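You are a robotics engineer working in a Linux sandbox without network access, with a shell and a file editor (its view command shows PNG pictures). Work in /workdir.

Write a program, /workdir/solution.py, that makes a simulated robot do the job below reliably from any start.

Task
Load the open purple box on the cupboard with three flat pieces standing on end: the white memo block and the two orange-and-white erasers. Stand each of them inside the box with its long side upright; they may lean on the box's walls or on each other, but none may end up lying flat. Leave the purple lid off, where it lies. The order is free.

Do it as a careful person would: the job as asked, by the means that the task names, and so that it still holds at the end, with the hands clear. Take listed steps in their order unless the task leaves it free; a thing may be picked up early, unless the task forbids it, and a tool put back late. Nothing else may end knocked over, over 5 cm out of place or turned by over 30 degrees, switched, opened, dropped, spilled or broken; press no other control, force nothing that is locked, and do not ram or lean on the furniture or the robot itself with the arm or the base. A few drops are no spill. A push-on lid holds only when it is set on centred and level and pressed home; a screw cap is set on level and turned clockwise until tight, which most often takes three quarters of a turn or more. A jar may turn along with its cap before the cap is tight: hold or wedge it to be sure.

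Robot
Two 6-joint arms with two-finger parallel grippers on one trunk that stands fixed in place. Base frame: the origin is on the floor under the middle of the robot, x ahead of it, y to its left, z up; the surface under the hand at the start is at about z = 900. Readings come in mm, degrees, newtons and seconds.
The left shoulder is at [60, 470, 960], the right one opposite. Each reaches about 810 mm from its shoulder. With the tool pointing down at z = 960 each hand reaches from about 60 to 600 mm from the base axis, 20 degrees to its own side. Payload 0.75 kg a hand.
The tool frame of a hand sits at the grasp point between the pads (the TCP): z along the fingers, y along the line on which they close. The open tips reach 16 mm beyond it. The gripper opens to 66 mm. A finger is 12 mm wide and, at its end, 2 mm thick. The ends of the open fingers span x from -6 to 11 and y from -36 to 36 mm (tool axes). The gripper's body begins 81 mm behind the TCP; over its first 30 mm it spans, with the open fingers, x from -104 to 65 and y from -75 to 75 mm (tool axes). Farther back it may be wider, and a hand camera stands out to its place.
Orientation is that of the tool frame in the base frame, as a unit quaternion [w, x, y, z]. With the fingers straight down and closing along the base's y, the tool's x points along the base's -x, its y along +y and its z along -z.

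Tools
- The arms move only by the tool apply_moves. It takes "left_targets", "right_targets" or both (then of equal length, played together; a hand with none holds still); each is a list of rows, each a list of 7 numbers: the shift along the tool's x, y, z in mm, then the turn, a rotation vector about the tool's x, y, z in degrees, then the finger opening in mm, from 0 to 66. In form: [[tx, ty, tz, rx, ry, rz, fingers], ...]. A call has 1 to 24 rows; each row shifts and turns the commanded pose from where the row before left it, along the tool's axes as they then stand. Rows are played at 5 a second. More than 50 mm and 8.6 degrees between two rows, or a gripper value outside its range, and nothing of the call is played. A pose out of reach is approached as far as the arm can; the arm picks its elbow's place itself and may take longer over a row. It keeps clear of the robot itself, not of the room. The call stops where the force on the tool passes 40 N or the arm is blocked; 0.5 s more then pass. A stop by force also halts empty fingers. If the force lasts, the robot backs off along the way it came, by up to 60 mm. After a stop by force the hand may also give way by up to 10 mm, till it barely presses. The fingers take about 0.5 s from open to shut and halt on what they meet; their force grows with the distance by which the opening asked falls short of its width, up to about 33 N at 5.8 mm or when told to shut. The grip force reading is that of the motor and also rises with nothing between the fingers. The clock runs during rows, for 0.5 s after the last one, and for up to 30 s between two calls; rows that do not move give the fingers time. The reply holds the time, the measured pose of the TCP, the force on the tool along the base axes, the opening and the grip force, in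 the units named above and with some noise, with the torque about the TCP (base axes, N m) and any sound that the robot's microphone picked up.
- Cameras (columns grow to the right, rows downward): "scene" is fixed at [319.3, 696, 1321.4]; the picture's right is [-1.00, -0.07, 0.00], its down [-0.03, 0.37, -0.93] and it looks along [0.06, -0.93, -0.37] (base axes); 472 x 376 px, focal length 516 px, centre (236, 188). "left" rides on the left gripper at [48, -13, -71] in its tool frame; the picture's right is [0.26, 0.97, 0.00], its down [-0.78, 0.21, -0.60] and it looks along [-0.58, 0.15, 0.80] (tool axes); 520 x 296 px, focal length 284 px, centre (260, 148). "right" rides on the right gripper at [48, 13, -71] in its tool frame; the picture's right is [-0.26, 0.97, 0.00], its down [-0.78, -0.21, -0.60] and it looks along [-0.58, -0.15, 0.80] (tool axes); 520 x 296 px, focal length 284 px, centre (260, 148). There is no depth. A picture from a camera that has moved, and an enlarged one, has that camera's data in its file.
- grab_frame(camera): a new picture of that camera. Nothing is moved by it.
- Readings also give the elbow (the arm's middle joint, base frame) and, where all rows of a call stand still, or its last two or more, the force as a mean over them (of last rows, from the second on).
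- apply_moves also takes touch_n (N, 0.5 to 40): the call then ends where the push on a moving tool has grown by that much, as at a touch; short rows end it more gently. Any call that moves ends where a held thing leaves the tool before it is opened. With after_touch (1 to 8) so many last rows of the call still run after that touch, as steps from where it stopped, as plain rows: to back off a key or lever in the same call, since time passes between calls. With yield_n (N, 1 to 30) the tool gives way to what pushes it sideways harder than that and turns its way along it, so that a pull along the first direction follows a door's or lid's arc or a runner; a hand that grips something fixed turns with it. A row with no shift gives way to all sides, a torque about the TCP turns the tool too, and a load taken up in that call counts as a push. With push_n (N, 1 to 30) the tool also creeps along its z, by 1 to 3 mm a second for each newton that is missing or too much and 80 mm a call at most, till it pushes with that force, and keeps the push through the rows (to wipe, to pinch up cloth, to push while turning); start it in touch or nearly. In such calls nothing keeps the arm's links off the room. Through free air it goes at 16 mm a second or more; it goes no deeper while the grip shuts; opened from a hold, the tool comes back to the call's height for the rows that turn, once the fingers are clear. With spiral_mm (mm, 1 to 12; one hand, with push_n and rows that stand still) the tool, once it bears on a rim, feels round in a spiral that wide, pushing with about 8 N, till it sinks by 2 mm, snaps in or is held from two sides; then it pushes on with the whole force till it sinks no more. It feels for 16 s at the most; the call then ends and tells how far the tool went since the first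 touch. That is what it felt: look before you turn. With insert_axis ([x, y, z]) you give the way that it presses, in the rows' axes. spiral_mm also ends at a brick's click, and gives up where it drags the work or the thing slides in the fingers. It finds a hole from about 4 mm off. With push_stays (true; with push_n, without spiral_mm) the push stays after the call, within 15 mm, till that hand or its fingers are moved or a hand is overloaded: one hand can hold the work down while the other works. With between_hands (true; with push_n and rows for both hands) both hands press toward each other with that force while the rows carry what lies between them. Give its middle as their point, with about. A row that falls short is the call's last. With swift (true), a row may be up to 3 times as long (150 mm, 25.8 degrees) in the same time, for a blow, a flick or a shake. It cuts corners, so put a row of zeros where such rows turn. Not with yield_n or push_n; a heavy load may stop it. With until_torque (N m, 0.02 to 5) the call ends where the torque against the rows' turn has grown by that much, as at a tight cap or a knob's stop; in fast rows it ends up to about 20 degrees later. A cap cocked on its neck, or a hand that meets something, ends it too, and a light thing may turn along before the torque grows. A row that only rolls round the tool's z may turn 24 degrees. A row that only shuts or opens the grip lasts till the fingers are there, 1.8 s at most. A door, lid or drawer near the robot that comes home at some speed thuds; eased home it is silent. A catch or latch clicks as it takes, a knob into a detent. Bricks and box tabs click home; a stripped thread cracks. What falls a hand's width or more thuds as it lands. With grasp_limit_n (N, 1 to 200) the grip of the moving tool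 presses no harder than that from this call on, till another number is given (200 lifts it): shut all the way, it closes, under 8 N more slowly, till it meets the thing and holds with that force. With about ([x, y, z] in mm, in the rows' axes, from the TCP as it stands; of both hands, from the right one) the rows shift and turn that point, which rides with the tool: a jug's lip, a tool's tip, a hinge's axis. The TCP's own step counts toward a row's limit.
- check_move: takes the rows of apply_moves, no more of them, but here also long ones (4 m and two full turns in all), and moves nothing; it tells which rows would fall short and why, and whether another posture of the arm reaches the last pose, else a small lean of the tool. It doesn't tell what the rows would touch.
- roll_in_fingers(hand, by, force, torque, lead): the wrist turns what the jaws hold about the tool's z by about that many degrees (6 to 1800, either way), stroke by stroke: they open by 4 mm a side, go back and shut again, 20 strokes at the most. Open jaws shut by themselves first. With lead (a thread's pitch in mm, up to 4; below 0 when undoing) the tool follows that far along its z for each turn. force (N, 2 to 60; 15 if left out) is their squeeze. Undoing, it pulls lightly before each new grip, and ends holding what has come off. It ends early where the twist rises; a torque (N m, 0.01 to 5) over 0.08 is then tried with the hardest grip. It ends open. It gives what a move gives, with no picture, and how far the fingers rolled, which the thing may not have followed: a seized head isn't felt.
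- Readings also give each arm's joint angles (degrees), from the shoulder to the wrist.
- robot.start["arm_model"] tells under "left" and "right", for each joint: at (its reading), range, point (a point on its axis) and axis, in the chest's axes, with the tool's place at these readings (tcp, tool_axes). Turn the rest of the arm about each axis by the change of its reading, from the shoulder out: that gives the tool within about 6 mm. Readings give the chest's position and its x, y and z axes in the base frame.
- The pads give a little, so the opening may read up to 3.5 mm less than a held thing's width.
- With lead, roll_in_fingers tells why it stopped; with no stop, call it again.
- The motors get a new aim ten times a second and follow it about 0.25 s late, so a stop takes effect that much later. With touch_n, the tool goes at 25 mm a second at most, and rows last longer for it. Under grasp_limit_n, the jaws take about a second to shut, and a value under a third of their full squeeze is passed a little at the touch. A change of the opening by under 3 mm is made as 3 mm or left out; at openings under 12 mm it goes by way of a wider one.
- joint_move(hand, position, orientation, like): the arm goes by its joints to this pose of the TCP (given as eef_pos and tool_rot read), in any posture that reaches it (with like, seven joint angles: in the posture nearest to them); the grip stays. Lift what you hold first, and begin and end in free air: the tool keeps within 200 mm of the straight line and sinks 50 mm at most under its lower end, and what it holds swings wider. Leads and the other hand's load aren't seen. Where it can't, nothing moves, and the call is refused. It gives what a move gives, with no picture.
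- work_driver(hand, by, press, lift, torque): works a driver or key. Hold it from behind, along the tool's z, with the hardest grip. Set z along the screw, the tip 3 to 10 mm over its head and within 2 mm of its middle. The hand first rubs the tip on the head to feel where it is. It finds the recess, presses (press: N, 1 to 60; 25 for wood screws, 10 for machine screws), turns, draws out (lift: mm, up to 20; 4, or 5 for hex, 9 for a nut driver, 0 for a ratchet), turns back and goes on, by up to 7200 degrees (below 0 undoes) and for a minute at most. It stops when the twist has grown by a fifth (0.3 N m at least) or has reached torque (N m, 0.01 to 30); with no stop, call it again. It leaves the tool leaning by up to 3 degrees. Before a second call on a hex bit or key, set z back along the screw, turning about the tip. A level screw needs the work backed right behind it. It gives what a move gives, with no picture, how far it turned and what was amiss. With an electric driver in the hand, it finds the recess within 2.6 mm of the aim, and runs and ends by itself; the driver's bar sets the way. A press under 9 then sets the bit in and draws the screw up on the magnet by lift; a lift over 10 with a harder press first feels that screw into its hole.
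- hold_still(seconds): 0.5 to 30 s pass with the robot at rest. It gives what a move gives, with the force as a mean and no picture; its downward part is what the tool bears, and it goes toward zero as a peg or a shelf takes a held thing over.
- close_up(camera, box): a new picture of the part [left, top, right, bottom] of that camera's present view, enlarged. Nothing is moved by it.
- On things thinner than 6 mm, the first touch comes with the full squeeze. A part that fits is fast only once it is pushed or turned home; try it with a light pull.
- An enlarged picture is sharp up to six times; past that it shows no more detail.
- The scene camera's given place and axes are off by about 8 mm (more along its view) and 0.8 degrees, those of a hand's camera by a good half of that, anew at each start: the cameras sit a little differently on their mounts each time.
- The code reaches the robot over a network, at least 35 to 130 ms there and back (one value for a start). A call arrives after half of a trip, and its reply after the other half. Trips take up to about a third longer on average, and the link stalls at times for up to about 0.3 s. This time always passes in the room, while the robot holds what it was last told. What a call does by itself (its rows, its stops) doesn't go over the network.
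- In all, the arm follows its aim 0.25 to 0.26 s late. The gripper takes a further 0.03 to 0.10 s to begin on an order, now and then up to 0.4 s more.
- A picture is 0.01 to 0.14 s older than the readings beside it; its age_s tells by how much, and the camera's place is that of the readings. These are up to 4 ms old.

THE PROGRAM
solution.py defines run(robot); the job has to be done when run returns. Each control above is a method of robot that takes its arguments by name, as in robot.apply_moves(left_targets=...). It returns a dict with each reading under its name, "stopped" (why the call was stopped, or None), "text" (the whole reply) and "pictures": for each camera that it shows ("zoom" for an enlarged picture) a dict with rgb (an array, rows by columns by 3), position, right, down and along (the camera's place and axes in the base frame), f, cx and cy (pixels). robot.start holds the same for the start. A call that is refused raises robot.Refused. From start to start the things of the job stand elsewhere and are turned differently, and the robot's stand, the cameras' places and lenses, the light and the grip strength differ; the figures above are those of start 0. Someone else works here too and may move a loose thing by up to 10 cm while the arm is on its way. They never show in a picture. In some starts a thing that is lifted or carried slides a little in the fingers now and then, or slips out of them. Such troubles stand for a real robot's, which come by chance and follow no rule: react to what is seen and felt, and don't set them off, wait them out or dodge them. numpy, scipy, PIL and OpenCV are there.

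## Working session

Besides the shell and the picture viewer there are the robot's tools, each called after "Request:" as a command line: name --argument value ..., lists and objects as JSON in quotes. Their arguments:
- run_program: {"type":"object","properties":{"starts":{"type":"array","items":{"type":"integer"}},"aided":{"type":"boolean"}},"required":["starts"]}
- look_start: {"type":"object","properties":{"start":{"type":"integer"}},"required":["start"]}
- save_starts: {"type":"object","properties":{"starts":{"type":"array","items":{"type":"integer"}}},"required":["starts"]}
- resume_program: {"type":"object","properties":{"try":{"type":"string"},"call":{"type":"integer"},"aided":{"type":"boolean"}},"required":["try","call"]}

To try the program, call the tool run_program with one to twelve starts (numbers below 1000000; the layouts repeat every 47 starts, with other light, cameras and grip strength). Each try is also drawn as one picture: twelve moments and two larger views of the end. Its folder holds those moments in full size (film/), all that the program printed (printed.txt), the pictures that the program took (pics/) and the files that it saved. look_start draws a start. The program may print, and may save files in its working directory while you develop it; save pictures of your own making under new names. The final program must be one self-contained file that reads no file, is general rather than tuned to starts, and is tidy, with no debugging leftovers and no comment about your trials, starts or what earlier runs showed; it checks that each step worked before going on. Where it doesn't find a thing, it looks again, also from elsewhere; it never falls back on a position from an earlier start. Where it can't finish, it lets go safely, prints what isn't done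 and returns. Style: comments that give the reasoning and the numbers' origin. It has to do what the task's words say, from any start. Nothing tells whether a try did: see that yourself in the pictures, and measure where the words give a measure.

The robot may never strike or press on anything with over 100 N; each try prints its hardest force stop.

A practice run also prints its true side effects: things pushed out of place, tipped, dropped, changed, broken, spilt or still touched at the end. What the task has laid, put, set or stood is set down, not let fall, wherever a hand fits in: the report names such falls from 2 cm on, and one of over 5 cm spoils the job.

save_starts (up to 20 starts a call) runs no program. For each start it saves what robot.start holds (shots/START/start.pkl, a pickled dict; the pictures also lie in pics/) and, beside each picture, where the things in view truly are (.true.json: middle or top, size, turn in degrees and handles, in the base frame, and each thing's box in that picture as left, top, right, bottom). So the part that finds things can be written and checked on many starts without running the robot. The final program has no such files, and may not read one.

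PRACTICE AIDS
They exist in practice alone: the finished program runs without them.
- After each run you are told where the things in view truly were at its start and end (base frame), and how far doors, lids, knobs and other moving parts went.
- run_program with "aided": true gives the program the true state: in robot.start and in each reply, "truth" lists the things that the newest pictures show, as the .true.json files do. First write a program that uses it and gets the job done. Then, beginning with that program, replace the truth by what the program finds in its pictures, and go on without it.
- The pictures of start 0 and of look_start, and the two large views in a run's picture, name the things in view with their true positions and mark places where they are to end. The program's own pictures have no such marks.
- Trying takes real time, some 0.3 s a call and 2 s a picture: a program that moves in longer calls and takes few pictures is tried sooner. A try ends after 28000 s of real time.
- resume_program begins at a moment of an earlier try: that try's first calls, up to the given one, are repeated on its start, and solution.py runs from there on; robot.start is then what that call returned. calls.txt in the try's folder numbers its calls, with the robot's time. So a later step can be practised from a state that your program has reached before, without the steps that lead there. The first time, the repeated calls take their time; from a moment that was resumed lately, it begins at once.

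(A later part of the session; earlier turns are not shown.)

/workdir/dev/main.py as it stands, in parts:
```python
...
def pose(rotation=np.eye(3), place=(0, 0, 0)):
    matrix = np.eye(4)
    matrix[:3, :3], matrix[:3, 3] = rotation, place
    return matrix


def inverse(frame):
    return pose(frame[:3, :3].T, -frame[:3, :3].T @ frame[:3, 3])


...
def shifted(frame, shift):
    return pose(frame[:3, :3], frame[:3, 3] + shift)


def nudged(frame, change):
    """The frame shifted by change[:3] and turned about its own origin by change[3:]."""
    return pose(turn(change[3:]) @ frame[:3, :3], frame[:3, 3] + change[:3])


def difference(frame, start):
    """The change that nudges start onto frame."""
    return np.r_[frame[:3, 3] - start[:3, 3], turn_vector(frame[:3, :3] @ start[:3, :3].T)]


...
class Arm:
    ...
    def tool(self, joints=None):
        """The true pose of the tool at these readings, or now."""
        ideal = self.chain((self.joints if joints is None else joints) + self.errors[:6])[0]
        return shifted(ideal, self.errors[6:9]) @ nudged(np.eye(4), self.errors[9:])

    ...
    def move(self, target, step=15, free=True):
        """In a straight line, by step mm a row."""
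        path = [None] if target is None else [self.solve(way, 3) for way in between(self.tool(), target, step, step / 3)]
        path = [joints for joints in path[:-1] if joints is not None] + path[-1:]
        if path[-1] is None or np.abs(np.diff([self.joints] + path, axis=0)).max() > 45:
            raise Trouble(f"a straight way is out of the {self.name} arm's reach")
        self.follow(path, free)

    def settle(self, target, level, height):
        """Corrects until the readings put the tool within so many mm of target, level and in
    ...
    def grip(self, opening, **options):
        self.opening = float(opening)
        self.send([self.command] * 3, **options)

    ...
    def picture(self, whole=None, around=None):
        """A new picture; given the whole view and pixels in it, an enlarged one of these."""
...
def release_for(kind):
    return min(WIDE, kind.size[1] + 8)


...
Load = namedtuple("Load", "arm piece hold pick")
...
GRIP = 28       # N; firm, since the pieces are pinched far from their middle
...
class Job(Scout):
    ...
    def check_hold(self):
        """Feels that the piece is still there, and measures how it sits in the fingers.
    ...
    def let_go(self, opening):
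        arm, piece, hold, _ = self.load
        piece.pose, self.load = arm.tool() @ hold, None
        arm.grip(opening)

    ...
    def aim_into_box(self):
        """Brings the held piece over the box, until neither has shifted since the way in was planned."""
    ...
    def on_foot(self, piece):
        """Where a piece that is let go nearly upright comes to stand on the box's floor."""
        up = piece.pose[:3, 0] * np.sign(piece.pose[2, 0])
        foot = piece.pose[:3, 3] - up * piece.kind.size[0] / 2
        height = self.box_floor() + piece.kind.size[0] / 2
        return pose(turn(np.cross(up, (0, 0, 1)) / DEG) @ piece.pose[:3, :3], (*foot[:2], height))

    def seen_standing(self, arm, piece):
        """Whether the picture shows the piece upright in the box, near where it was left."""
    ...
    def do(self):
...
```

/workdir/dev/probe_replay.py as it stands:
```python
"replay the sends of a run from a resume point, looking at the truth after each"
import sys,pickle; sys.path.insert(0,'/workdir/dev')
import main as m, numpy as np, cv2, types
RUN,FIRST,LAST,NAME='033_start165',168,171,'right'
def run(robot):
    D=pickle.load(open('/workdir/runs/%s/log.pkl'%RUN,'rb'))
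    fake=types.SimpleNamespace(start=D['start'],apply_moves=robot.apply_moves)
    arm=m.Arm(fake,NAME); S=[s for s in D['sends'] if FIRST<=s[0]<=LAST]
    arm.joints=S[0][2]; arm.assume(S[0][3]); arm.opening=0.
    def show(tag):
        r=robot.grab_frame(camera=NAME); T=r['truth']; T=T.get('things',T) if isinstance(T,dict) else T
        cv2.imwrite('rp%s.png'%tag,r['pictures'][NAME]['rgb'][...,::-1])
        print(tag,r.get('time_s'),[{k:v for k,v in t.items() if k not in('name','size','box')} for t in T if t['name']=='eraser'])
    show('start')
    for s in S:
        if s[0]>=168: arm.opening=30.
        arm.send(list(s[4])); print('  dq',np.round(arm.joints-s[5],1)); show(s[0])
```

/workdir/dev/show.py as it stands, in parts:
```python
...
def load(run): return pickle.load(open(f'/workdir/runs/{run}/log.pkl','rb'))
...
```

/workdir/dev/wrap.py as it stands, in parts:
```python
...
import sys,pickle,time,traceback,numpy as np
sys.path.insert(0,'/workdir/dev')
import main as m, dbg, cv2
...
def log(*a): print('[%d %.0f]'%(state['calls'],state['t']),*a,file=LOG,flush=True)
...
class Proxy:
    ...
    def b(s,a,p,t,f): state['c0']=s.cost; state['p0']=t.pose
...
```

Request:
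resume_program --try "033_start165" --call 167 --aided true

```text
start 165: the program ran to its end; ended at 198 s after 9 calls; force stops 0; side effects: none; picture: runs/036_start165/film.png
truly, at the start (base frame, mm): memo block middle [679.0, 124.0, 907.0], turned -174.0 degrees; slot box top [612.0, -25.0, 904.0], turned -10.0 degrees; eraser middle [526.0, 123.0, 906.0], turned -76.0 degrees; eraser middle [451.0, -133.0, 906.0], turned -74.0 degrees; slotted lid middle [580.0, -190.0, 904.0], turned 0.0 degrees; slot box middle [612.0, -25.0, 929.0], turned -10.0 degrees; notebook middle [580.0, 380.0, 906.0], turned 90.0 degrees
truly, at the end (base frame, mm): memo block middle [679.0, 124.0, 907.0], turned -174.0 degrees; slot box top [612.0, -25.0, 904.0], turned -10.0 degrees; eraser middle [526.0, 123.0, 906.0], turned -76.0 degrees; eraser middle [612.0, 7.0, 935.0], turned 78.0 degrees; slot box middle [612.0, -25.0, 929.0], turned -10.0 degrees; slotted lid middle [580.0, -190.0, 904.0], turned 0.0 degrees; glue stick middle [380.0, 600.0, 948.0], turned 0.0 degrees; book middle [543.0, 526.0, 1017.0], turned -90.0 degrees; book middle [543.0, 563.0, 1017.0], turned -90.0 degrees; book middle [543.0, 600.0, 1017.0], turned -90.0 degrees; notebook middle [580.0, 380.0, 906.0], turned 90.0 degrees
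start None [{'centre': [526.0, 123.0, 906.0], 'yaw': -76.0, 'tilt': 0, 'foot_top_z': [900.0, 912.0]}, {'centre': [612.0, 8.0, 935.0], 'yaw': 56.0, 'tilt': 87, 'foot_top_z': [904.0, 966.0]}]
  dq [ 0.   0.   0.1 -0.1 -0.   0.2]
168 None [{'centre': [526.0, 123.0, 906.0], 'yaw': -76.0, 'tilt': 0, 'foot_top_z': [900.0, 912.0]}, {'centre': [612.0, 7.0, 935.0], 'yaw': 78.0, 'tilt': 90, 'foot_top_z': [904.0, 966.0]}]
  dq [ 0.  -0.9  1.7  0.  -1.  -0.1]
169 None [{'centre': [526.0, 123.0, 906.0], 'yaw': -76.0, 'tilt': 0, 'foot_top_z': [900.0, 912.0]}, {'centre': [612.0, 7.0, 935.0], 'yaw': 78.0, 'tilt': 90, 'foot_top_z': [904.0, 966.0]}]
  dq [ 0.1 -0.2  0.4  0.  -0.2  0. ]
170 None [{'centre': [526.0, 123.0, 906.0], 'yaw': -76.0, 'tilt': 0, 'foot_top_z': [900.0, 912.0]}, {'centre': [612.0, 7.0, 935.0], 'yaw': 78.0, 'tilt': 90, 'foot_top_z': [904.0, 966.0]}]
  dq [ 0.1  0.1 -0.4 -0.3  0.1  0.6]
171 None [{'centre': [526.0, 123.0, 906.0], 'yaw': -76.0, 'tilt': 0, 'foot_top_z': [900.0, 912.0]}, {'centre': [612.0, 7.0, 935.0], 'yaw': 78.0, 'tilt': 90, 'foot_top_z': [904.0, 966.0]}]
```

```bash
cd /workdir; sed -i "s/'033_start165',168,171/'033_start165',170,170/" dev/probe_replay.py
```

```text
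(no output)
```

Request:
resume_program --try "033_start165" --call 169 --aided true

```text
start 165: the program ran to its end; ended at 197 s after 3 calls; force stops 0; side effects: none; picture: runs/037_start165/film.png
truly, at the start (base frame, mm): memo block middle [679.0, 124.0, 907.0], turned -174.0 degrees; slot box top [612.0, -25.0, 904.0], turned -10.0 degrees; eraser middle [526.0, 123.0, 906.0], turned -76.0 degrees; eraser middle [451.0, -133.0, 906.0], turned -74.0 degrees; slotted lid middle [580.0, -190.0, 904.0], turned 0.0 degrees; slot box middle [612.0, -25.0, 929.0], turned -10.0 degrees; notebook middle [580.0, 380.0, 906.0], turned 90.0 degrees
truly, at the end (base frame, mm): memo block middle [679.0, 124.0, 907.0], turned -174.0 degrees; slot box top [612.0, -25.0, 904.0], turned -10.0 degrees; eraser middle [526.0, 123.0, 906.0], turned -76.0 degrees; eraser middle [599.0, -11.0, 910.0], turned -124.0 degrees; slot box middle [612.0, -25.0, 929.0], turned -10.0 degrees; slotted lid middle [580.0, -190.0, 904.0], turned 0.0 degrees; glue stick middle [380.0, 600.0, 948.0], turned 0.0 degrees; book middle [543.0, 526.0, 1017.0], turned -90.0 degrees; book middle [543.0, 563.0, 1017.0], turned -90.0 degrees; book middle [543.0, 600.0, 1017.0], turned -90.0 degrees; notebook middle [580.0, 380.0, 906.0], turned 90.0 degrees
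start None [{'centre': [526.0, 123.0, 906.0], 'yaw': -76.0, 'tilt': 0, 'foot_top_z': [900.0, 912.0]}, {'centre': [599.0, -11.0, 910.0], 'yaw': -124.0, 'tilt': 180, 'foot_top_z': [904.0, 916.0]}]
  dq [ 0.2 -0.4  0.8 -0.1 -0.6  0.1]
170 None [{'centre': [526.0, 123.0, 906.0], 'yaw': -76.0, 'tilt': 0, 'foot_top_z': [900.0, 912.0]}, {'centre': [599.0, -11.0, 910.0], 'yaw': -124.0, 'tilt': 180, 'foot_top_z': [904.0, 916.0]}]
```

```bash
cd /workdir; sed -i "s/'033_start165',170,170/'033_start165',169,169/" dev/probe_replay.py; grep -E '\] hold#' runs/0{28,29,30,31,33}_*/log.txt | cut -c6-150 | sed 's/log.txt//'
```

```text
028_start100/:[303 357] hold#132 True 1.00/0.77 [-2.   0.2 -2.4  0.5  0.1  0.2] at [586.4 257.4 910.2] yaw 61.4 tilt 0.2 w 57.0 m[587,256,
028_start50/:[170 215] hold#70 True 0.99/0.56 [ 1.6 -1.1  5.5  0.3  8.9  1.1] at [ 568.4   -9.2 1018.3] yaw 59.1 tilt 98.6 w 20.9 m[572,10
028_start50/:[245 313] hold#106 True 0.98/0.61 [ 0.7 -0.2  2.3  0.1  4.6 -0.1] at [ 513.1    0.7 1019.4] yaw 156.0 tilt 94.1 w 20.9 m[572,
028_start50/:[400 483] hold#163 True 1.00/0.81 [ 1.  -0.   2.4 -0.   4.   0. ] at [ 407.2   40.1 1033. ] yaw -23.1 tilt 91.9 w 57.0 m[402,
028_start50/:[410 489] hold#171 True 1.00/0.80 [-2.9  0.1  2.1 -0.1  0.  -0.1] at [ 491.9   21.7 1030.5] yaw 163.9 tilt 87.8 w 57.0 m[487,
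029_start20/:[214 258] hold#81 True 0.82/0.32 [ 3.1 -0.3  1.7  0.7  7.1  0.5] at [ 470.5  284.  1017.7] yaw -5.6 tilt 6.1 w 21.1 
029_start20/:[328 420] hold#126 True 0.93/0.75 [ 0.8  0.   1.8  0.5  3.6 -0.7] at [ 541.5  118.2 1023.3] yaw 100.8 tilt 3.3 w 20.9 
029_start22/:[155 173] hold#64 True 0.97/0.65 [-2.7 -0.8  2.8  0.3 -0.4  0.2] at [ 426.4 -240.5  905.4] yaw 147.6 tilt 0.4 w 21.0 
029_start22/:[190 230] hold#79 True 0.98/0.61 [ 1.8  0.   3.4 -0.1  6.8 -0.4] at [ 534.7 -110.5 1020.4] yaw -137.3 tilt 92.9 w 21.0 
029_start22/:[232 273] hold#97 True 0.98/0.76 [ 0.3 -3.1  0.1 -1.  -0.   0.1] at [539.4  89.8 905.9] yaw -1.7 tilt 0.9 w 21.0 
029_start22/:[315 369] hold#135 True 1.00/0.80 [-3.9  0.3  3.1 -0.2  0.7 -0.6] at [ 507.9   65.8 1023.7] yaw 160.6 tilt 88.1 w 56.9 
029_start23/:[136 148] hold#55 True 0.97/0.63 [ 1.6  0.9 -2.9  0.5  0.6  0.5] at [ 364.  -137.4  907.3] yaw -20.9 tilt 1.0 w 20.8 
029_start23/:[142 155] hold#57 False 0.25/0.70 [0. 0. 0. 0. 0. 0.] at [ 438.8 -136.3 1022.4] yaw -21.5 tilt 2.4 w 20.8 
029_start23/:[147 167] hold#60 False None [0. 0. 0. 0. 0. 0.] at [ 607.1 -128.  1022.3] yaw -176.7 tilt 86.6 w 20.8 
029_start23/:[153 170] hold#64 False 0.22/0.29 [0. 0. 0. 0. 0. 0.] at [ 664.7 -116.8 1001.6] yaw -169.6 tilt 86.5 w 20.8 
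029_start23/:[160 175] hold#69 False 0.28/0.52 [0. 0. 0. 0. 0. 0.] at [ 587.9  -94.  1020.7] yaw -136.9 tilt 89.9 w 20.8 
029_start23/:[166 179] hold#73 False 0.40/0.47 [0. 0. 0. 0. 0. 0.] at [652.4 -80.1 998.9] yaw -112.8 tilt 89.8 w 20.8 
029_start23/:[173 184] hold#78 False 0.45/0.41 [0. 0. 0. 0. 0. 0.] at [ 602.2 -122.8 1023.1] yaw -172.9 tilt 86.5 w 20.8 
029_start23/:[179 187] hold#82 False None [0. 0. 0. 0. 0. 0.] at [ 664.4 -115.4 1001.6] yaw -171.1 tilt 86.2 w 20.8 
029_start23/:[186 192] hold#87 False 0.11/0.50 [0. 0. 0. 0. 0. 0.] at [ 589.8  -93.9 1021.4] yaw -154.0 tilt 89.6 w 20.8 
029_start23/:[192 195] hold#91 False None [0. 0. 0. 0. 0. 0.] at [ 651.6  -79.3 1001.5] yaw -7.9 tilt 90.3 w 20.8 
029_start23/:[199 200] hold#96 False None [0. 0. 0. 0. 0. 0.] at [ 603.  -118.6 1023.8] yaw 176.8 tilt 86.4 w 20.8 
029_start23/:[205 204] hold#100 False 0.38/0.17 [0. 0. 0. 0. 0. 0.] at [ 666.4 -118.3 1001.9] yaw -174.6 tilt 86.6 w 20.8 
029_start23/:[213 218] hold#104 False None [0. 0. 0. 0. 0. 0.] at [ 439.4 -134.9 1026.9] yaw -20.7 tilt 2.1 w 20.8 
029_start23/:[271 313] hold#124 True 0.93/0.64 [ 1.3  0.2  1.  -0.4  3.3 -0.1] at [ 452.6 -190.7 1022.8] yaw -21.2 tilt 4.6 w 20.8 
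029_start23/:[278 324] hold#127 True 0.93/0.58 [-0.9  0.4  2.4  0.3  2.9  0.6] at [ 609.8 -131.4 1015.5] yaw 70.9 tilt 92.4 w 20.8 
029_start23/:[320 369] hold#145 True 0.93/0.63 [-1.2  4.2  0.7 -1.  -0.  -1. ] at [358.1  40.3 906.4] yaw -13.1 tilt 0.5 w 21.1 
029_start23/:[425 494] hold#182 True 0.94/0.63 [ 1.1  1.4 -2.3 -1.3  0.9  0.7] at [366.2  20.6 907.2] yaw -2.1 tilt 1.1 w 21.1 
029_start23/:[475 557] hold#204 True 0.93/0.63 [ 1.6  0.3 -2.4 -0.4  1.  -0.2] at [ 630.5  -90.2 1002.9] yaw -104.4 tilt 87.2 w 20.8 
029_start24/:[147 163] hold#60 True 0.97/0.59 [ 1.3 -0.   1.9  0.6  4.2 -0.3] at [ 569.2  -52.2 1013.5] yaw -27.6 tilt 89.9 w 21.0 
029_start24/:[297 358] hold#116 True 0.97/0.60 [ 1.8  0.1  0.9  0.1  4.  -0.1] at [ 569.3  -51.  1020.1] yaw -168.6 tilt 90.5 w 21.0 
029_start25/:[146 159] hold#61 True 0.99/0.57 [-0.8  0.2  1.8  0.2  2.7 -0.4] at [ 642.9 -147.5 1021.3] yaw -134.8 tilt 92.9 w 20.9 
029_start26/:[307 358] hold#127 True 1.00/0.81 [-4.4  0.4  3.4 -0.7  0.  -0.4] at [ 537.6   14.7 1005.9] yaw -48.1 tilt 87.8 w 57.1 
029_start27/:[145 153] hold#56 True 0.96/0.64 [-1.4 -0.3  2.2 -1.  -0.3 -1.1] at [522.4 125.4 905.1] yaw -39.3 tilt 0.8 w 21.1 
030_start141/:[161 191] hold#64 True 0.98/0.82 [-0.1 -0.9  2.6  0.4  1.6  0.9] at [ 554.1 -152.9 1021.6] yaw -116.5 tilt 87.9 w 20.9 
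030_start141/:[167 195] hold#68 True 0.91/0.76 [ 1.1 -0.4 -2.  -1.2  1.  -0.5] at [ 562.3  -93.  1005.9] yaw -63.1 tilt 87.7 w 20.9 
030_start141/:[227 274] hold#90 True 0.92/0.59 [-0.3  2.5  0.2  1.  -0.2  1.7] at [433.3 -69.4 905.6] yaw 104.9 tilt 0.5 w 21.2 
030_start144/:[157 168] hold#64 True 1.00/0.65 [ 1.8  0.4 -2.6 -0.5  0.9 -0.5] at [ 440.4 -121.7 1023.3] yaw 134.5 tilt 1.6 w 20.8 
030_start144/:[215 241] hold#90 True 0.97/0.56 [-4.  -0.3  3.   0.7  0.6  0.7] at [ 530.1    3.2 1017.8] yaw -177.6 tilt 90.7 w 20.8 
030_start144/:[302 342] hold#125 True 0.99/0.81 [ 1.4 -0.2  2.1  0.2  4.3  0.2] at [ 466.2  105.7 1032.9] yaw -4.1 tilt 92.4 w 57.1 
030_start147/:[148 165] hold#61 True 0.98/0.65 [-2.5 -1.5  2.   0.2 -0.8  0.1] at [461.7 273.9 905.8] yaw -36.4 tilt 1.1 w 20.9 
030_start148/:[158 171] hold#63 False 0.63/0.39 [0. 0. 0. 0. 0. 0.] at [ 419.9  199.2 1025.2] yaw 19.0 tilt 0.9 w 20.8 
030_start148/:[163 176] hold#65 False 0.37/0.22 [0. 0. 0. 0. 0. 0.] at [ 417.4  199.2 1024.6] yaw 19.1 tilt 0.8 w 20.8 
030_start148/:[214 281] hold#84 True 0.99/0.64 [-0.5  0.2  1.9 -1.   2.6 -0.4] at [ 513.1   78.5 1021.8] yaw 164.9 tilt 89.4 w 20.8 
030_start148/:[275 359] hold#107 True 0.97/0.67 [ 2.  -0.8  0.2 -0.4  3.6  0.1] at [ 548.    99.1 1018.7] yaw 69.8 tilt 89.6 w 20.8 
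030_start148/:[351 451] hold#140 True 1.00/0.81 [ 1.4 -0.3  1.7  0.4  3.8  0.5] at [ 543.8  152.9 1031.9] yaw 147.1 tilt 91.8 w 56.9 
030_start151/:[164 176] hold#65 True 0.95/0.64 [-0.6  2.3 -0.1  0.3 -0.3  0.2] at [ 454.8 -166.2  907.1] yaw -20.7 tilt 0.6 w 21.0 
030_start151/:[170 183] hold#67 True 0.94/0.64 [-1.8 -0.6  2.5 -1.5 -0.2 -0.8] at [ 452.7  -66.4 1025.1] yaw -19.2 tilt 1.1 w 21.0 
030_start151/:[217 240] hold#88 True 0.95/0.61 [-2.4 -1.1  2.3  0.7 -0.3  0.3] at [396.3  14.7 905.3] yaw -116.8 tilt 0.8 w 20.8 
030_start151/:[293 323] hold#120 True 0.99/0.80 [-5.2 -0.3  4.2  0.3  0.4  0.4] at [ 504.    55.7 1005. ] yaw -89.1 tilt 88.5 w 57.0 
030_start154/:[302 359] hold#127 True 1.00/0.80 [ 1.3  0.2  2.2 -0.4  4.   0. ] at [ 539.   116.8 1071. ] yaw 115.9 tilt 91.9 w 57.2 
031_start159/:[427 494] hold#167 True 0.96/0.82 [ 1.2  0.1  1.7 -0.1  3.2 -0.2] at [ 440.7   37.6 1025.7] yaw 19.6 tilt 3.5 w 57.1 
031_start159/:[433 503] hold#170 True 0.97/0.82 [-2.5  0.1  4.1 -0.2  2.3 -0.3] at [ 696.  -200.5 1028.5] yaw 46.8 tilt 90.4 w 57.1 
031_start160/:[186 213] hold#73 True 0.95/0.66 [-1.1  3.4  2.  -1.2 -0.4 -0.7] at [341.8 198.1 904.7] yaw -61.3 tilt 1.0 w 20.9 
031_start160/:[243 279] hold#98 True 0.87/0.60 [ 1.9 -0.4 -0.6  0.   3.4  0.5] at [ 437.2  203.4 1020. ] yaw 112.3 tilt 4.0 w 20.9 
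031_start160/:[250 291] hold#101 True 0.76/0.62 [ 0.3  0.5  2.1 -0.6  2.4 -0.5] at [ 451.9  101.  1020.5] yaw 28.7 tilt 88.6 w 20.9 
031_start160/:[344 396] hold#136 True 0.94/0.80 [-3.5 -0.1  4.5  0.5  2.5  0. ] at [ 494.3  133.  1027.6] yaw -23.6 tilt 90.3 w 57.0 
031_start162/:[146 176] hold#59 True 0.99/0.63 [ 2.3 -0.3  1.2  0.8  6.3  0.3] at [ 559.1   57.3 1025.5] yaw 6.8 tilt 93.0 w 20.9 
031_start163/:[302 394] hold#120 True 0.96/0.63 [ 2.9  1.1 -3.6  0.2  0.5  0. ] at [ 459.8 -176.9 1025. ] yaw 134.7 tilt 1.0 w 20.9 
031_start163/:[357 460] hold#146 True 0.96/0.67 [ 1.4 -0.2  0.5  0.4  3.1  0.3] at [ 499.   -39.3 1019.6] yaw -35.2 tilt 92.6 w 20.9 
031_start163/:[363 464] hold#150 True 0.95/0.66 [-2.3 -0.   1.5 -0.2 -0.6  0.4] at [532.6 -91.  998.9] yaw 147.5 tilt 89.4 w 20.9 
031_start163/:[402 502] hold#166 True 1.00/0.80 [ 1.3  0.   1.9  0.   3.7 -0.1] at [ 516.4  177.5 1025. ] yaw 21.8 tilt 4.0 w 57.0 
031_start163/:[414 520] hold#173 True 0.99/0.80 [-5.8  0.1  4.  -0.  -0.1 -0.2] at [ 524.3  -58.5 1005.8] yaw 144.6 tilt 87.8 w 57.0 
031_start165/:[245 303] hold#100 True 0.69/0.32 [0.4 0.3 2.6 0.6 3.9 0.3] at [ 461.9  112.8 1021. ] yaw -120.6 tilt 3.6 w 20.9 
031_start165/:[278 353] hold#112 True 0.96/0.62 [ 0.4 -0.5  3.   0.7  4.   0.8] at [ 447.6   95.5 1020.6] yaw -119.9 tilt 3.8 w 20.9 
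031_start165/:[283 362] hold#115 True 0.97/0.63 [ 2.   0.  -0.2  0.   3.1 -0.3] at [ 592.5  -82.9 1023.5] yaw -132.9 tilt 93.0 w 20.9 
031_start168/:[145 152] hold#58 True 0.93/0.68 [ 1.6 -0.6 -2.3 -0.1  0.7 -0.1] at [ 613.7  105.2 1022.8] yaw -40.0 tilt 90.3 w 21.0 
031_start168/:[211 224] hold#84 True 0.96/0.62 [-1.  -2.1  0.   0.2 -0.1 -1.2] at [ 462.3 -107.9  905.9] yaw -132.1 tilt 0.9 w 21.0 
031_start168/:[308 352] hold#126 True 0.62/0.42 [-7.9  0.1 11.2  0.   5.3 -0.2] at [ 581.6  167.6 1021.6] yaw -25.1 tilt 93.2 w 57.1 
033_start118/:[136 161] hold#53 True 0.81/0.66 [-4.  -0.3  4.8  0.4 -0.8  1. ] at [ 450.8 -126.3  904.1] yaw -75.6 tilt 0.7 w 21.1 
033_start118/:[142 168] hold#55 True 0.96/0.59 [ 3.2  1.3 -4.1  0.1  0.7  0.1] at [ 452.2  -94.2 1022.3] yaw -75.9 tilt 0.4 w 20.9 
033_start118/:[195 232] hold#76 True 0.90/0.83 [-0.6  2.   0.3  0.7  0.   1.1] at [527.8 123.7 905.5] yaw -77.1 tilt 0.4 w 20.9 
033_start162/:[240 310] hold#95 True 0.99/0.64 [ 1.5  0.4  1.  -0.4  4.4 -0.8] at [ 560.6   92.7 1021.2] yaw -74.1 tilt 91.0 w 20.9 
033_start165/:[149 172] hold#58 True 0.96/0.63 [ 2.3  0.2  3.1  0.   7.  -0.2] at [ 572.   -50.5 1021. ] yaw -127.8 tilt 93.3 w 20.9 
033_start165/:[307 337] hold#131 True 0.91/0.69 [0.1 0.2 2.5 0.5 3.7 0.5] at [ 524.9  129.1 1018.7] yaw -76.1 tilt 3.9 w 20.9 
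033_start165/:[341 382] hold#145 True 0.96/0.61 [ 0.2  0.2  3.5 -0.6  4.2 -0.4] at [ 452.4   96.  1023.1] yaw -120.6 tilt 3.3 w 20.9 
033_start165/:[439 499] hold#183 True 1.00/0.81 [ 0.5  0.1  1.  -0.4  2.  -0.3] at [ 469.2   97.2 1030.6] yaw 70.7 tilt 89.9 w 57.0 
033_start188/:[271 318] hold#106 True 0.97/0.59 [-3.1  1.6  2.8 -0.9 -0.4  0.3] at [434.9 -70.9 905.2] yaw 139.9 tilt 1.4 w 21.0 
033_start194/:[152 167] hold#61 True 0.95/0.66 [-2.8  2.2  2.5 -0.1 -0.8 -0.7] at [463.5 276.7 905.7] yaw -35.7 tilt 1.2 w 20.9 
033_start71/:[147 179] hold#58 True 0.98/0.58 [ 0.5 -0.   2.6  0.2  4.3 -0.3] at [ 597.5  -77.6 1011.6] yaw -118.1 tilt 93.5 w 20.9 
033_start71/:[223 272] hold#89 True 0.98/0.85 [ 1.7  0.2  1.2 -0.6  4.5 -0.6] at [ 556.    -6.2 1023. ] yaw -48.6 tilt 94.4 w 20.9 
033_start71/:[325 384] hold#130 True 1.00/0.80 [ 1.2  0.3  2.2 -0.4  3.6 -0.2] at [ 522.9   63.7 1030.4] yaw 121.9 tilt 91.2 w 57.1 
```

Request:
resume_program --try "033_start165" --call 168 --aided true

```text
start 165: the program ran to its end; ended at 195 s after 3 calls; force stops 0; side effects: none; picture: runs/038_start165/film.png
truly, at the start (base frame, mm): memo block middle [679.0, 124.0, 907.0], turned -174.0 degrees; slot box top [612.0, -25.0, 904.0], turned -10.0 degrees; eraser middle [526.0, 123.0, 906.0], turned -76.0 degrees; eraser middle [451.0, -133.0, 906.0], turned -74.0 degrees; slotted lid middle [580.0, -190.0, 904.0], turned 0.0 degrees; slot box middle [612.0, -25.0, 929.0], turned -10.0 degrees; notebook middle [580.0, 380.0, 906.0], turned 90.0 degrees
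truly, at the end (base frame, mm): memo block middle [679.0, 124.0, 907.0], turned -174.0 degrees; slot box top [612.0, -25.0, 904.0], turned -10.0 degrees; eraser middle [526.0, 123.0, 906.0], turned -76.0 degrees; eraser middle [599.0, -11.0, 910.0], turned -124.0 degrees; slot box middle [612.0, -25.0, 929.0], turned -10.0 degrees; slotted lid middle [580.0, -190.0, 904.0], turned 0.0 degrees; glue stick middle [380.0, 600.0, 948.0], turned 0.0 degrees; book middle [543.0, 526.0, 1017.0], turned -90.0 degrees; book middle [543.0, 563.0, 1017.0], turned -90.0 degrees; book middle [543.0, 600.0, 1017.0], turned -90.0 degrees; notebook middle [580.0, 380.0, 906.0], turned 90.0 degrees
start None [{'centre': [526.0, 123.0, 906.0], 'yaw': -76.0, 'tilt': 0, 'foot_top_z': [900.0, 912.0]}, {'centre': [599.0, -11.0, 910.0], 'yaw': -124.0, 'tilt': 180, 'foot_top_z': [904.0, 916.0]}]
  dq [-0.   0.6 -1.3 -0.2  0.9  0.4]
169 None [{'centre': [526.0, 123.0, 906.0], 'yaw': -76.0, 'tilt': 0, 'foot_top_z': [900.0, 912.0]}, {'centre': [599.0, -11.0, 910.0], 'yaw': -124.0, 'tilt': 180, 'foot_top_z': [904.0, 916.0]}]
```

```bash
cd /workdir; cat > dev/probe_release.py <<'EOF'
import sys; sys.path.insert(0,'/workdir/dev')
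import wrap, main as m, numpy as np, itertools
from main import *
from wrap import log,tr,P,state
class Done(Exception): pass
def truth(near):
    T=state['truth']; T=T.get('things',T) if isinstance(T,dict) else T
    E=[t for t in T if t['name']=='eraser']
    return min(E,key=lambda t:np.linalg.norm(np.array(t['centre'])-near))
class J(Job):
    def put(self):
        arm,piece=self.load[:2]; pick=self.load.pick; kind=piece.kind
        plan=self.aim_into_box(); arm.move(plan.entry,8); arm.settle(plan.entry,3,6)
        hold0=self.load.hold; place=plan.stand.place
        way=difference(plan.entry,plan.down)
        for h in (50,30): arm.move(nudged(plan.down,way*h/way[2]),6)
        for n,variant in enumerate(['lift','light','deep']*9):
            down=place@inverse(self.load.hold)
            arm.move(shifted(down,(0,0,10)),4)
            arm.move(shifted(down,(0,0,-2)),3,free=False)
            z=arm.tool()[2,3]
            if variant!='light':
                for d in (3,6) if variant=='lift' else (3,6,10): arm.move(shifted(down,(0,0,z-down[2,3]-d)),3,free=False)
                z=arm.tool()[2,3]
                if variant=='deep': arm.move(shifted(down,(0,0,z-down[2,3]-3)),3,free=False)
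                else: arm.move(shifted(arm.tool(),(0,0,2)),3,free=False)
            t0=arm.tool(); arm.picture(); a=truth(place[:3,3])
            self.let_go(release_for(kind)); t1=arm.tool()
            piece.pose,piece.standing=self.on_foot(piece),True; p0=piece.pose
            ok=self.seen_standing(arm,piece); b=truth(place[:3,3])
            log('RESULT',variant,'e%.0f'%arm.joints[2],'gap %.1f lift %.1f'%(z-down[2,3],t0[2,3]-z),'foot',a['foot_top_z'][0],'tilt',a['tilt'],'->',b['tilt'],'moved',np.subtract(b['centre'],a['centre']),'hand',np.round(difference(t1,t0)[:3],1),ok,'FELL' if b['centre'][2]<925 else '')
            if b['centre'][2]<933: raise Done
            arm.move(piece.pose@inverse(hold0),3,free=False)
            arm.grip(0,grasp_limit_n=GRIP); piece.standing=False
            self.load=Load(arm,piece,inverse(arm.tool())@piece.pose,pick)
            arm.move(shifted(arm.tool(),(0,0,8)),4)
            if not self.check_hold(): log('HOLD UNSEEN')
        raise Done
def fn(robot):
    try: J(robot).do()
    except Done: pass
def run(robot): wrap.run(robot,fn)
EOF
cat > solution.py <<'EOF'
import sys; sys.path.insert(0,'/workdir/dev')
from probe_release import run
EOF
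```

```text
(no output)
```

Request:
run_program --starts '[165,118,71,159,158,147,151,141]' --aided true

```text
start 165: the program ran to its end; ended at 551 s after 533 calls; force stops 0; side effects: eraser is still touched; picture: runs/039_start165/film.png
truly, at the start (base frame, mm): memo block middle [679.0, 124.0, 907.0], turned -174.0 degrees; slot box top [612.0, -25.0, 904.0], turned -10.0 degrees; eraser middle [526.0, 123.0, 906.0], turned -76.0 degrees; eraser middle [451.0, -133.0, 906.0], turned -74.0 degrees; slotted lid middle [580.0, -190.0, 904.0], turned 0.0 degrees; slot box middle [612.0, -25.0, 929.0], turned -10.0 degrees; notebook middle [580.0, 380.0, 906.0], turned 90.0 degrees
truly, at the end (base frame, mm): memo block middle [679.0, 124.0, 907.0], turned -174.0 degrees; slot box top [608.0, -27.0, 904.0], turned -9.0 degrees; eraser middle [526.0, 123.0, 906.0], turned -76.0 degrees; eraser middle [609.0, 8.0, 948.0], turned -74.0 degrees; slot box middle [608.0, -27.0, 929.0], turned -9.0 degrees; slotted lid middle [580.0, -190.0, 904.0], turned 0.0 degrees; glue stick middle [380.0, 600.0, 948.0], turned 0.0 degrees; book middle [543.0, 526.0, 1017.0], turned -90.0 degrees; book middle [543.0, 563.0, 1017.0], turned -90.0 degrees; book middle [543.0, 600.0, 1017.0], turned -90.0 degrees; notebook middle [580.0, 380.0, 906.0], turned 90.0 degrees
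Trouble: the eraser is no longer where it was.
done t 550.8 calls 533

start 118: the program ran to its end; ended at 538 s after 518 calls; force stops 0; side effects: eraser is still touched; picture: runs/039_start118/film.png
truly, at the start (base frame, mm): memo block middle [679.0, 124.0, 907.0], turned -174.0 degrees; eraser middle [526.0, 123.0, 906.0], turned -76.0 degrees; eraser middle [451.0, -133.0, 906.0], turned -74.0 degrees; slotted lid middle [580.0, -190.0, 904.0], turned 0.0 degrees; slot box middle [612.0, -25.0, 929.0], turned -10.0 degrees; notebook middle [580.0, 380.0, 906.0], turned 90.0 degrees; book middle [543.0, 526.0, 1017.0], turned -90.0 degrees
truly, at the end (base frame, mm): memo block middle [679.0, 124.0, 907.0], turned -174.0 degrees; slot box top [616.0, -24.0, 904.0], turned -9.0 degrees; eraser middle [526.0, 123.0, 906.0], turned -76.0 degrees; eraser middle [639.0, -18.0, 942.0], turned 34.0 degrees; slot box middle [616.0, -24.0, 929.0], turned -9.0 degrees; slotted lid middle [580.0, -190.0, 904.0], turned 0.0 degrees; glue stick middle [380.0, 600.0, 948.0], turned 0.0 degrees; book middle [543.0, 526.0, 1017.0], turned -90.0 degrees; book middle [543.0, 563.0, 1017.0], turned -90.0 degrees; book middle [543.0, 600.0, 1017.0], turned -90.0 degrees; notebook middle [580.0, 380.0, 906.0], turned 90.0 degrees
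done t 538.0 calls 518

start 71: the program ran to its end; ended at 300 s after 266 calls; force stops 0; side effects: none; picture: runs/039_start71/film.png
truly, at the start (base frame, mm): memo block middle [679.0, 124.0, 907.0], turned -174.0 degrees; eraser middle [526.0, 123.0, 906.0], turned -76.0 degrees; eraser middle [451.0, -133.0, 906.0], turned -74.0 degrees; slotted lid middle [580.0, -190.0, 904.0], turned 0.0 degrees; slot box middle [612.0, -25.0, 929.0], turned -10.0 degrees
truly, at the end (base frame, mm): memo block middle [679.0, 124.0, 907.0], turned -174.0 degrees; slot box top [607.0, -25.0, 904.0], turned -8.0 degrees; eraser middle [526.0, 123.0, 906.0], turned -76.0 degrees; eraser middle [595.0, -19.0, 910.0], turned -119.0 degrees; slot box middle [607.0, -25.0, 929.0], turned -8.0 degrees; slotted lid middle [580.0, -190.0, 904.0], turned 0.0 degrees; book middle [543.0, 526.0, 1017.0], turned -90.0 degrees; notebook middle [580.0, 380.0, 906.0], turned 90.0 degrees
Trouble: the right arm stopped in row 1 (right hand): the held thing left the tool; the commanded pose is now the measured one.
done t 299.4 calls 266

start 159: the program ran to its end; ended at 258 s after 238 calls; force stops 1, the hardest at 40 N; side effects: none; picture: runs/039_start159/film.png
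truly, at the start (base frame, mm): memo block middle [402.0, 85.0, 907.0], turned -93.0 degrees; eraser middle [513.0, 149.0, 906.0], turned -23.0 degrees; eraser middle [385.0, -143.0, 906.0], turned -149.0 degrees; slotted lid middle [580.0, -240.0, 904.0], turned 0.0 degrees; notebook middle [580.0, 330.0, 906.0], turned 90.0 degrees
truly, at the end (base frame, mm): memo block middle [402.0, 85.0, 907.0], turned -93.0 degrees; slot box top [682.0, -71.0, 904.0], turned 76.0 degrees; eraser middle [513.0, 149.0, 906.0], turned -23.0 degrees; eraser middle [669.0, -60.0, 910.0], turned 149.0 degrees; slot box middle [682.0, -71.0, 929.0], turned 76.0 degrees; slotted lid middle [565.0, -237.0, 904.0], turned -4.0 degrees; glue stick middle [380.0, 550.0, 948.0], turned 0.0 degrees; book middle [543.0, 476.0, 1017.0], turned -90.0 degrees; book middle [543.0, 513.0, 1017.0], turned -90.0 degrees; book middle [543.0, 550.0, 1017.0], turned -90.0 degrees; notebook middle [580.0, 330.0, 906.0], turned 90.0 degrees
done t 257.2 calls 238

start 158: the program ran to its end; ended at 331 s after 333 calls; force stops 0; side effects: none; picture: runs/039_start158/film.png
truly, at the start (base frame, mm): memo block middle [407.0, 183.0, 907.0], turned -78.0 degrees; slot box top [617.0, -23.0, 904.0], turned 148.0 degrees; eraser middle [506.0, 168.0, 906.0], turned 45.0 degrees; eraser middle [398.0, -224.0, 906.0], turned 94.0 degrees; slotted lid middle [580.0, -190.0, 904.0], turned 0.0 degrees; slot box middle [617.0, -23.0, 929.0], turned 148.0 degrees; notebook middle [580.0, 380.0, 906.0], turned 90.0 degrees
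truly, at the end (base frame, mm): memo block middle [407.0, 183.0, 907.0], turned -78.0 degrees; slot box top [616.0, -24.0, 904.0], turned 147.0 degrees; eraser middle [506.0, 168.0, 906.0], turned 45.0 degrees; eraser middle [609.0, -20.0, 910.0], turned 48.0 degrees; slot box middle [616.0, -24.0, 929.0], turned 147.0 degrees; slotted lid middle [580.0, -190.0, 904.0], turned 0.0 degrees; glue stick middle [380.0, 600.0, 948.0], turned 0.0 degrees; book middle [543.0, 526.0, 1017.0], turned -90.0 degrees; book middle [543.0, 563.0, 1017.0], turned -90.0 degrees; book middle [543.0, 600.0, 1017.0], turned -90.0 degrees; notebook middle [580.0, 380.0, 906.0], turned 90.0 degrees
done t 331.2 calls 333

start 147: the program ran to its end; ended at 554 s after 533 calls; force stops 0; side effects: eraser is still touched; picture: runs/039_start147/film.png
truly, at the start (base frame, mm): memo block middle [613.0, 254.0, 907.0], turned 153.0 degrees; eraser middle [461.0, 275.0, 906.0], turned -37.0 degrees; eraser middle [338.0, -12.0, 906.0], turned 99.0 degrees; slot box middle [499.0, 42.0, 929.0], turned 9.0 degrees; notebook middle [580.0, 430.0, 906.0], turned 90.0 degrees; slotted lid middle [580.0, -140.0, 904.0], turned 0.0 degrees; book middle [543.0, 576.0, 1017.0], turned -90.0 degrees; book middle [543.0, 613.0, 1017.0], turned -90.0 degrees
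truly, at the end (base frame, mm): memo block middle [613.0, 254.0, 907.0], turned 153.0 degrees; slot box top [501.0, 41.0, 904.0], turned 9.0 degrees; eraser middle [515.0, 6.0, 942.0], turned -168.0 degrees; eraser middle [338.0, -12.0, 906.0], turned 99.0 degrees; slot box middle [501.0, 41.0, 929.0], turned 9.0 degrees; slotted lid middle [580.0, -140.0, 904.0], turned 0.0 degrees; notebook middle [580.0, 430.0, 906.0], turned 90.0 degrees
done t 553.2 calls 533

start 151: the program ran to its end; ended at 457 s after 440 calls; force stops 0; side effects: none; picture: runs/039_start151/film.png
truly, at the start (base frame, mm): memo block middle [628.0, 239.0, 907.0], turned 43.0 degrees; eraser middle [392.0, 10.0, 906.0], turned -116.0 degrees; eraser middle [455.0, -172.0, 906.0], turned -20.0 degrees; glue stick middle [380.0, 650.0, 948.0], turned 0.0 degrees; book middle [543.0, 650.0, 1017.0], turned -90.0 degrees; book middle [543.0, 613.0, 1017.0], turned -90.0 degrees; book middle [543.0, 576.0, 1017.0], turned -90.0 degrees; slot box middle [509.0, 33.0, 929.0], turned 19.0 degrees; slotted lid middle [580.0, -140.0, 904.0], turned 0.0 degrees; notebook middle [580.0, 430.0, 906.0], turned 90.0 degrees
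truly, at the end (base frame, mm): memo block middle [628.0, 239.0, 907.0], turned 43.0 degrees; slot box top [509.0, 29.0, 904.0], turned 20.0 degrees; eraser middle [392.0, 10.0, 906.0], turned -116.0 degrees; eraser middle [512.0, 17.0, 910.0], turned 20.0 degrees; slot box middle [509.0, 29.0, 929.0], turned 20.0 degrees; slotted lid middle [580.0, -140.0, 904.0], turned 0.0 degrees; glue stick middle [380.0, 650.0, 948.0], turned 0.0 degrees; book middle [543.0, 576.0, 1017.0], turned -90.0 degrees; book middle [543.0, 613.0, 1017.0], turned -90.0 degrees; notebook middle [580.0, 430.0, 906.0], turned 90.0 degrees; book middle [543.0, 650.0, 1017.0], turned -90.0 degrees
Trouble: the eraser is not quite where it was.
done t 456.7 calls 440

start 141: the program ran to its end; ended at 1553 s after 1418 calls; force stops 0; side effects: none; picture: runs/039_start141/film.png
truly, at the start (base frame, mm): memo block middle [479.0, 24.0, 907.0], turned 42.0 degrees; eraser middle [353.0, 144.0, 906.0], turned 24.0 degrees; eraser middle [429.0, -72.0, 906.0], turned 106.0 degrees; slot box middle [540.0, -116.0, 929.0], turned 82.0 degrees; slotted lid middle [580.0, -240.0, 904.0], turned 0.0 degrees; notebook middle [580.0, 330.0, 906.0], turned 90.0 degrees
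truly, at the end (base frame, mm): memo block middle [565.0, -124.0, 940.0], turned -97.0 degrees; eraser middle [570.0, -84.0, 935.0], turned -167.0 degrees; notebook middle [580.0, 330.0, 906.0], turned 90.0 degrees; slotted lid middle [580.0, -240.0, 904.0], turned 0.0 degrees
truly, parts that move: right cupboard door slides from 0 (shut) to 335 (open) mm: 0 at the start, 0 to 0 on the way, 0 at the end
Trouble: a straight way is out of the right arm's reach.
Trouble: the eraser is not in the fingers.
Trouble: the memo block is not in the fingers.
Trouble: a piece is nowhere to be seen.
Trouble: a piece is nowhere to be seen.
Trouble: a piece is nowhere to be seen.
Trouble: a piece is nowhere to be seen.
Trouble: a piece is nowhere to be seen.
Trouble: a piece is nowhere to be seen.
Not done: not standing in the box: memo block, eraser.
done t 1552.8 calls 1418
```

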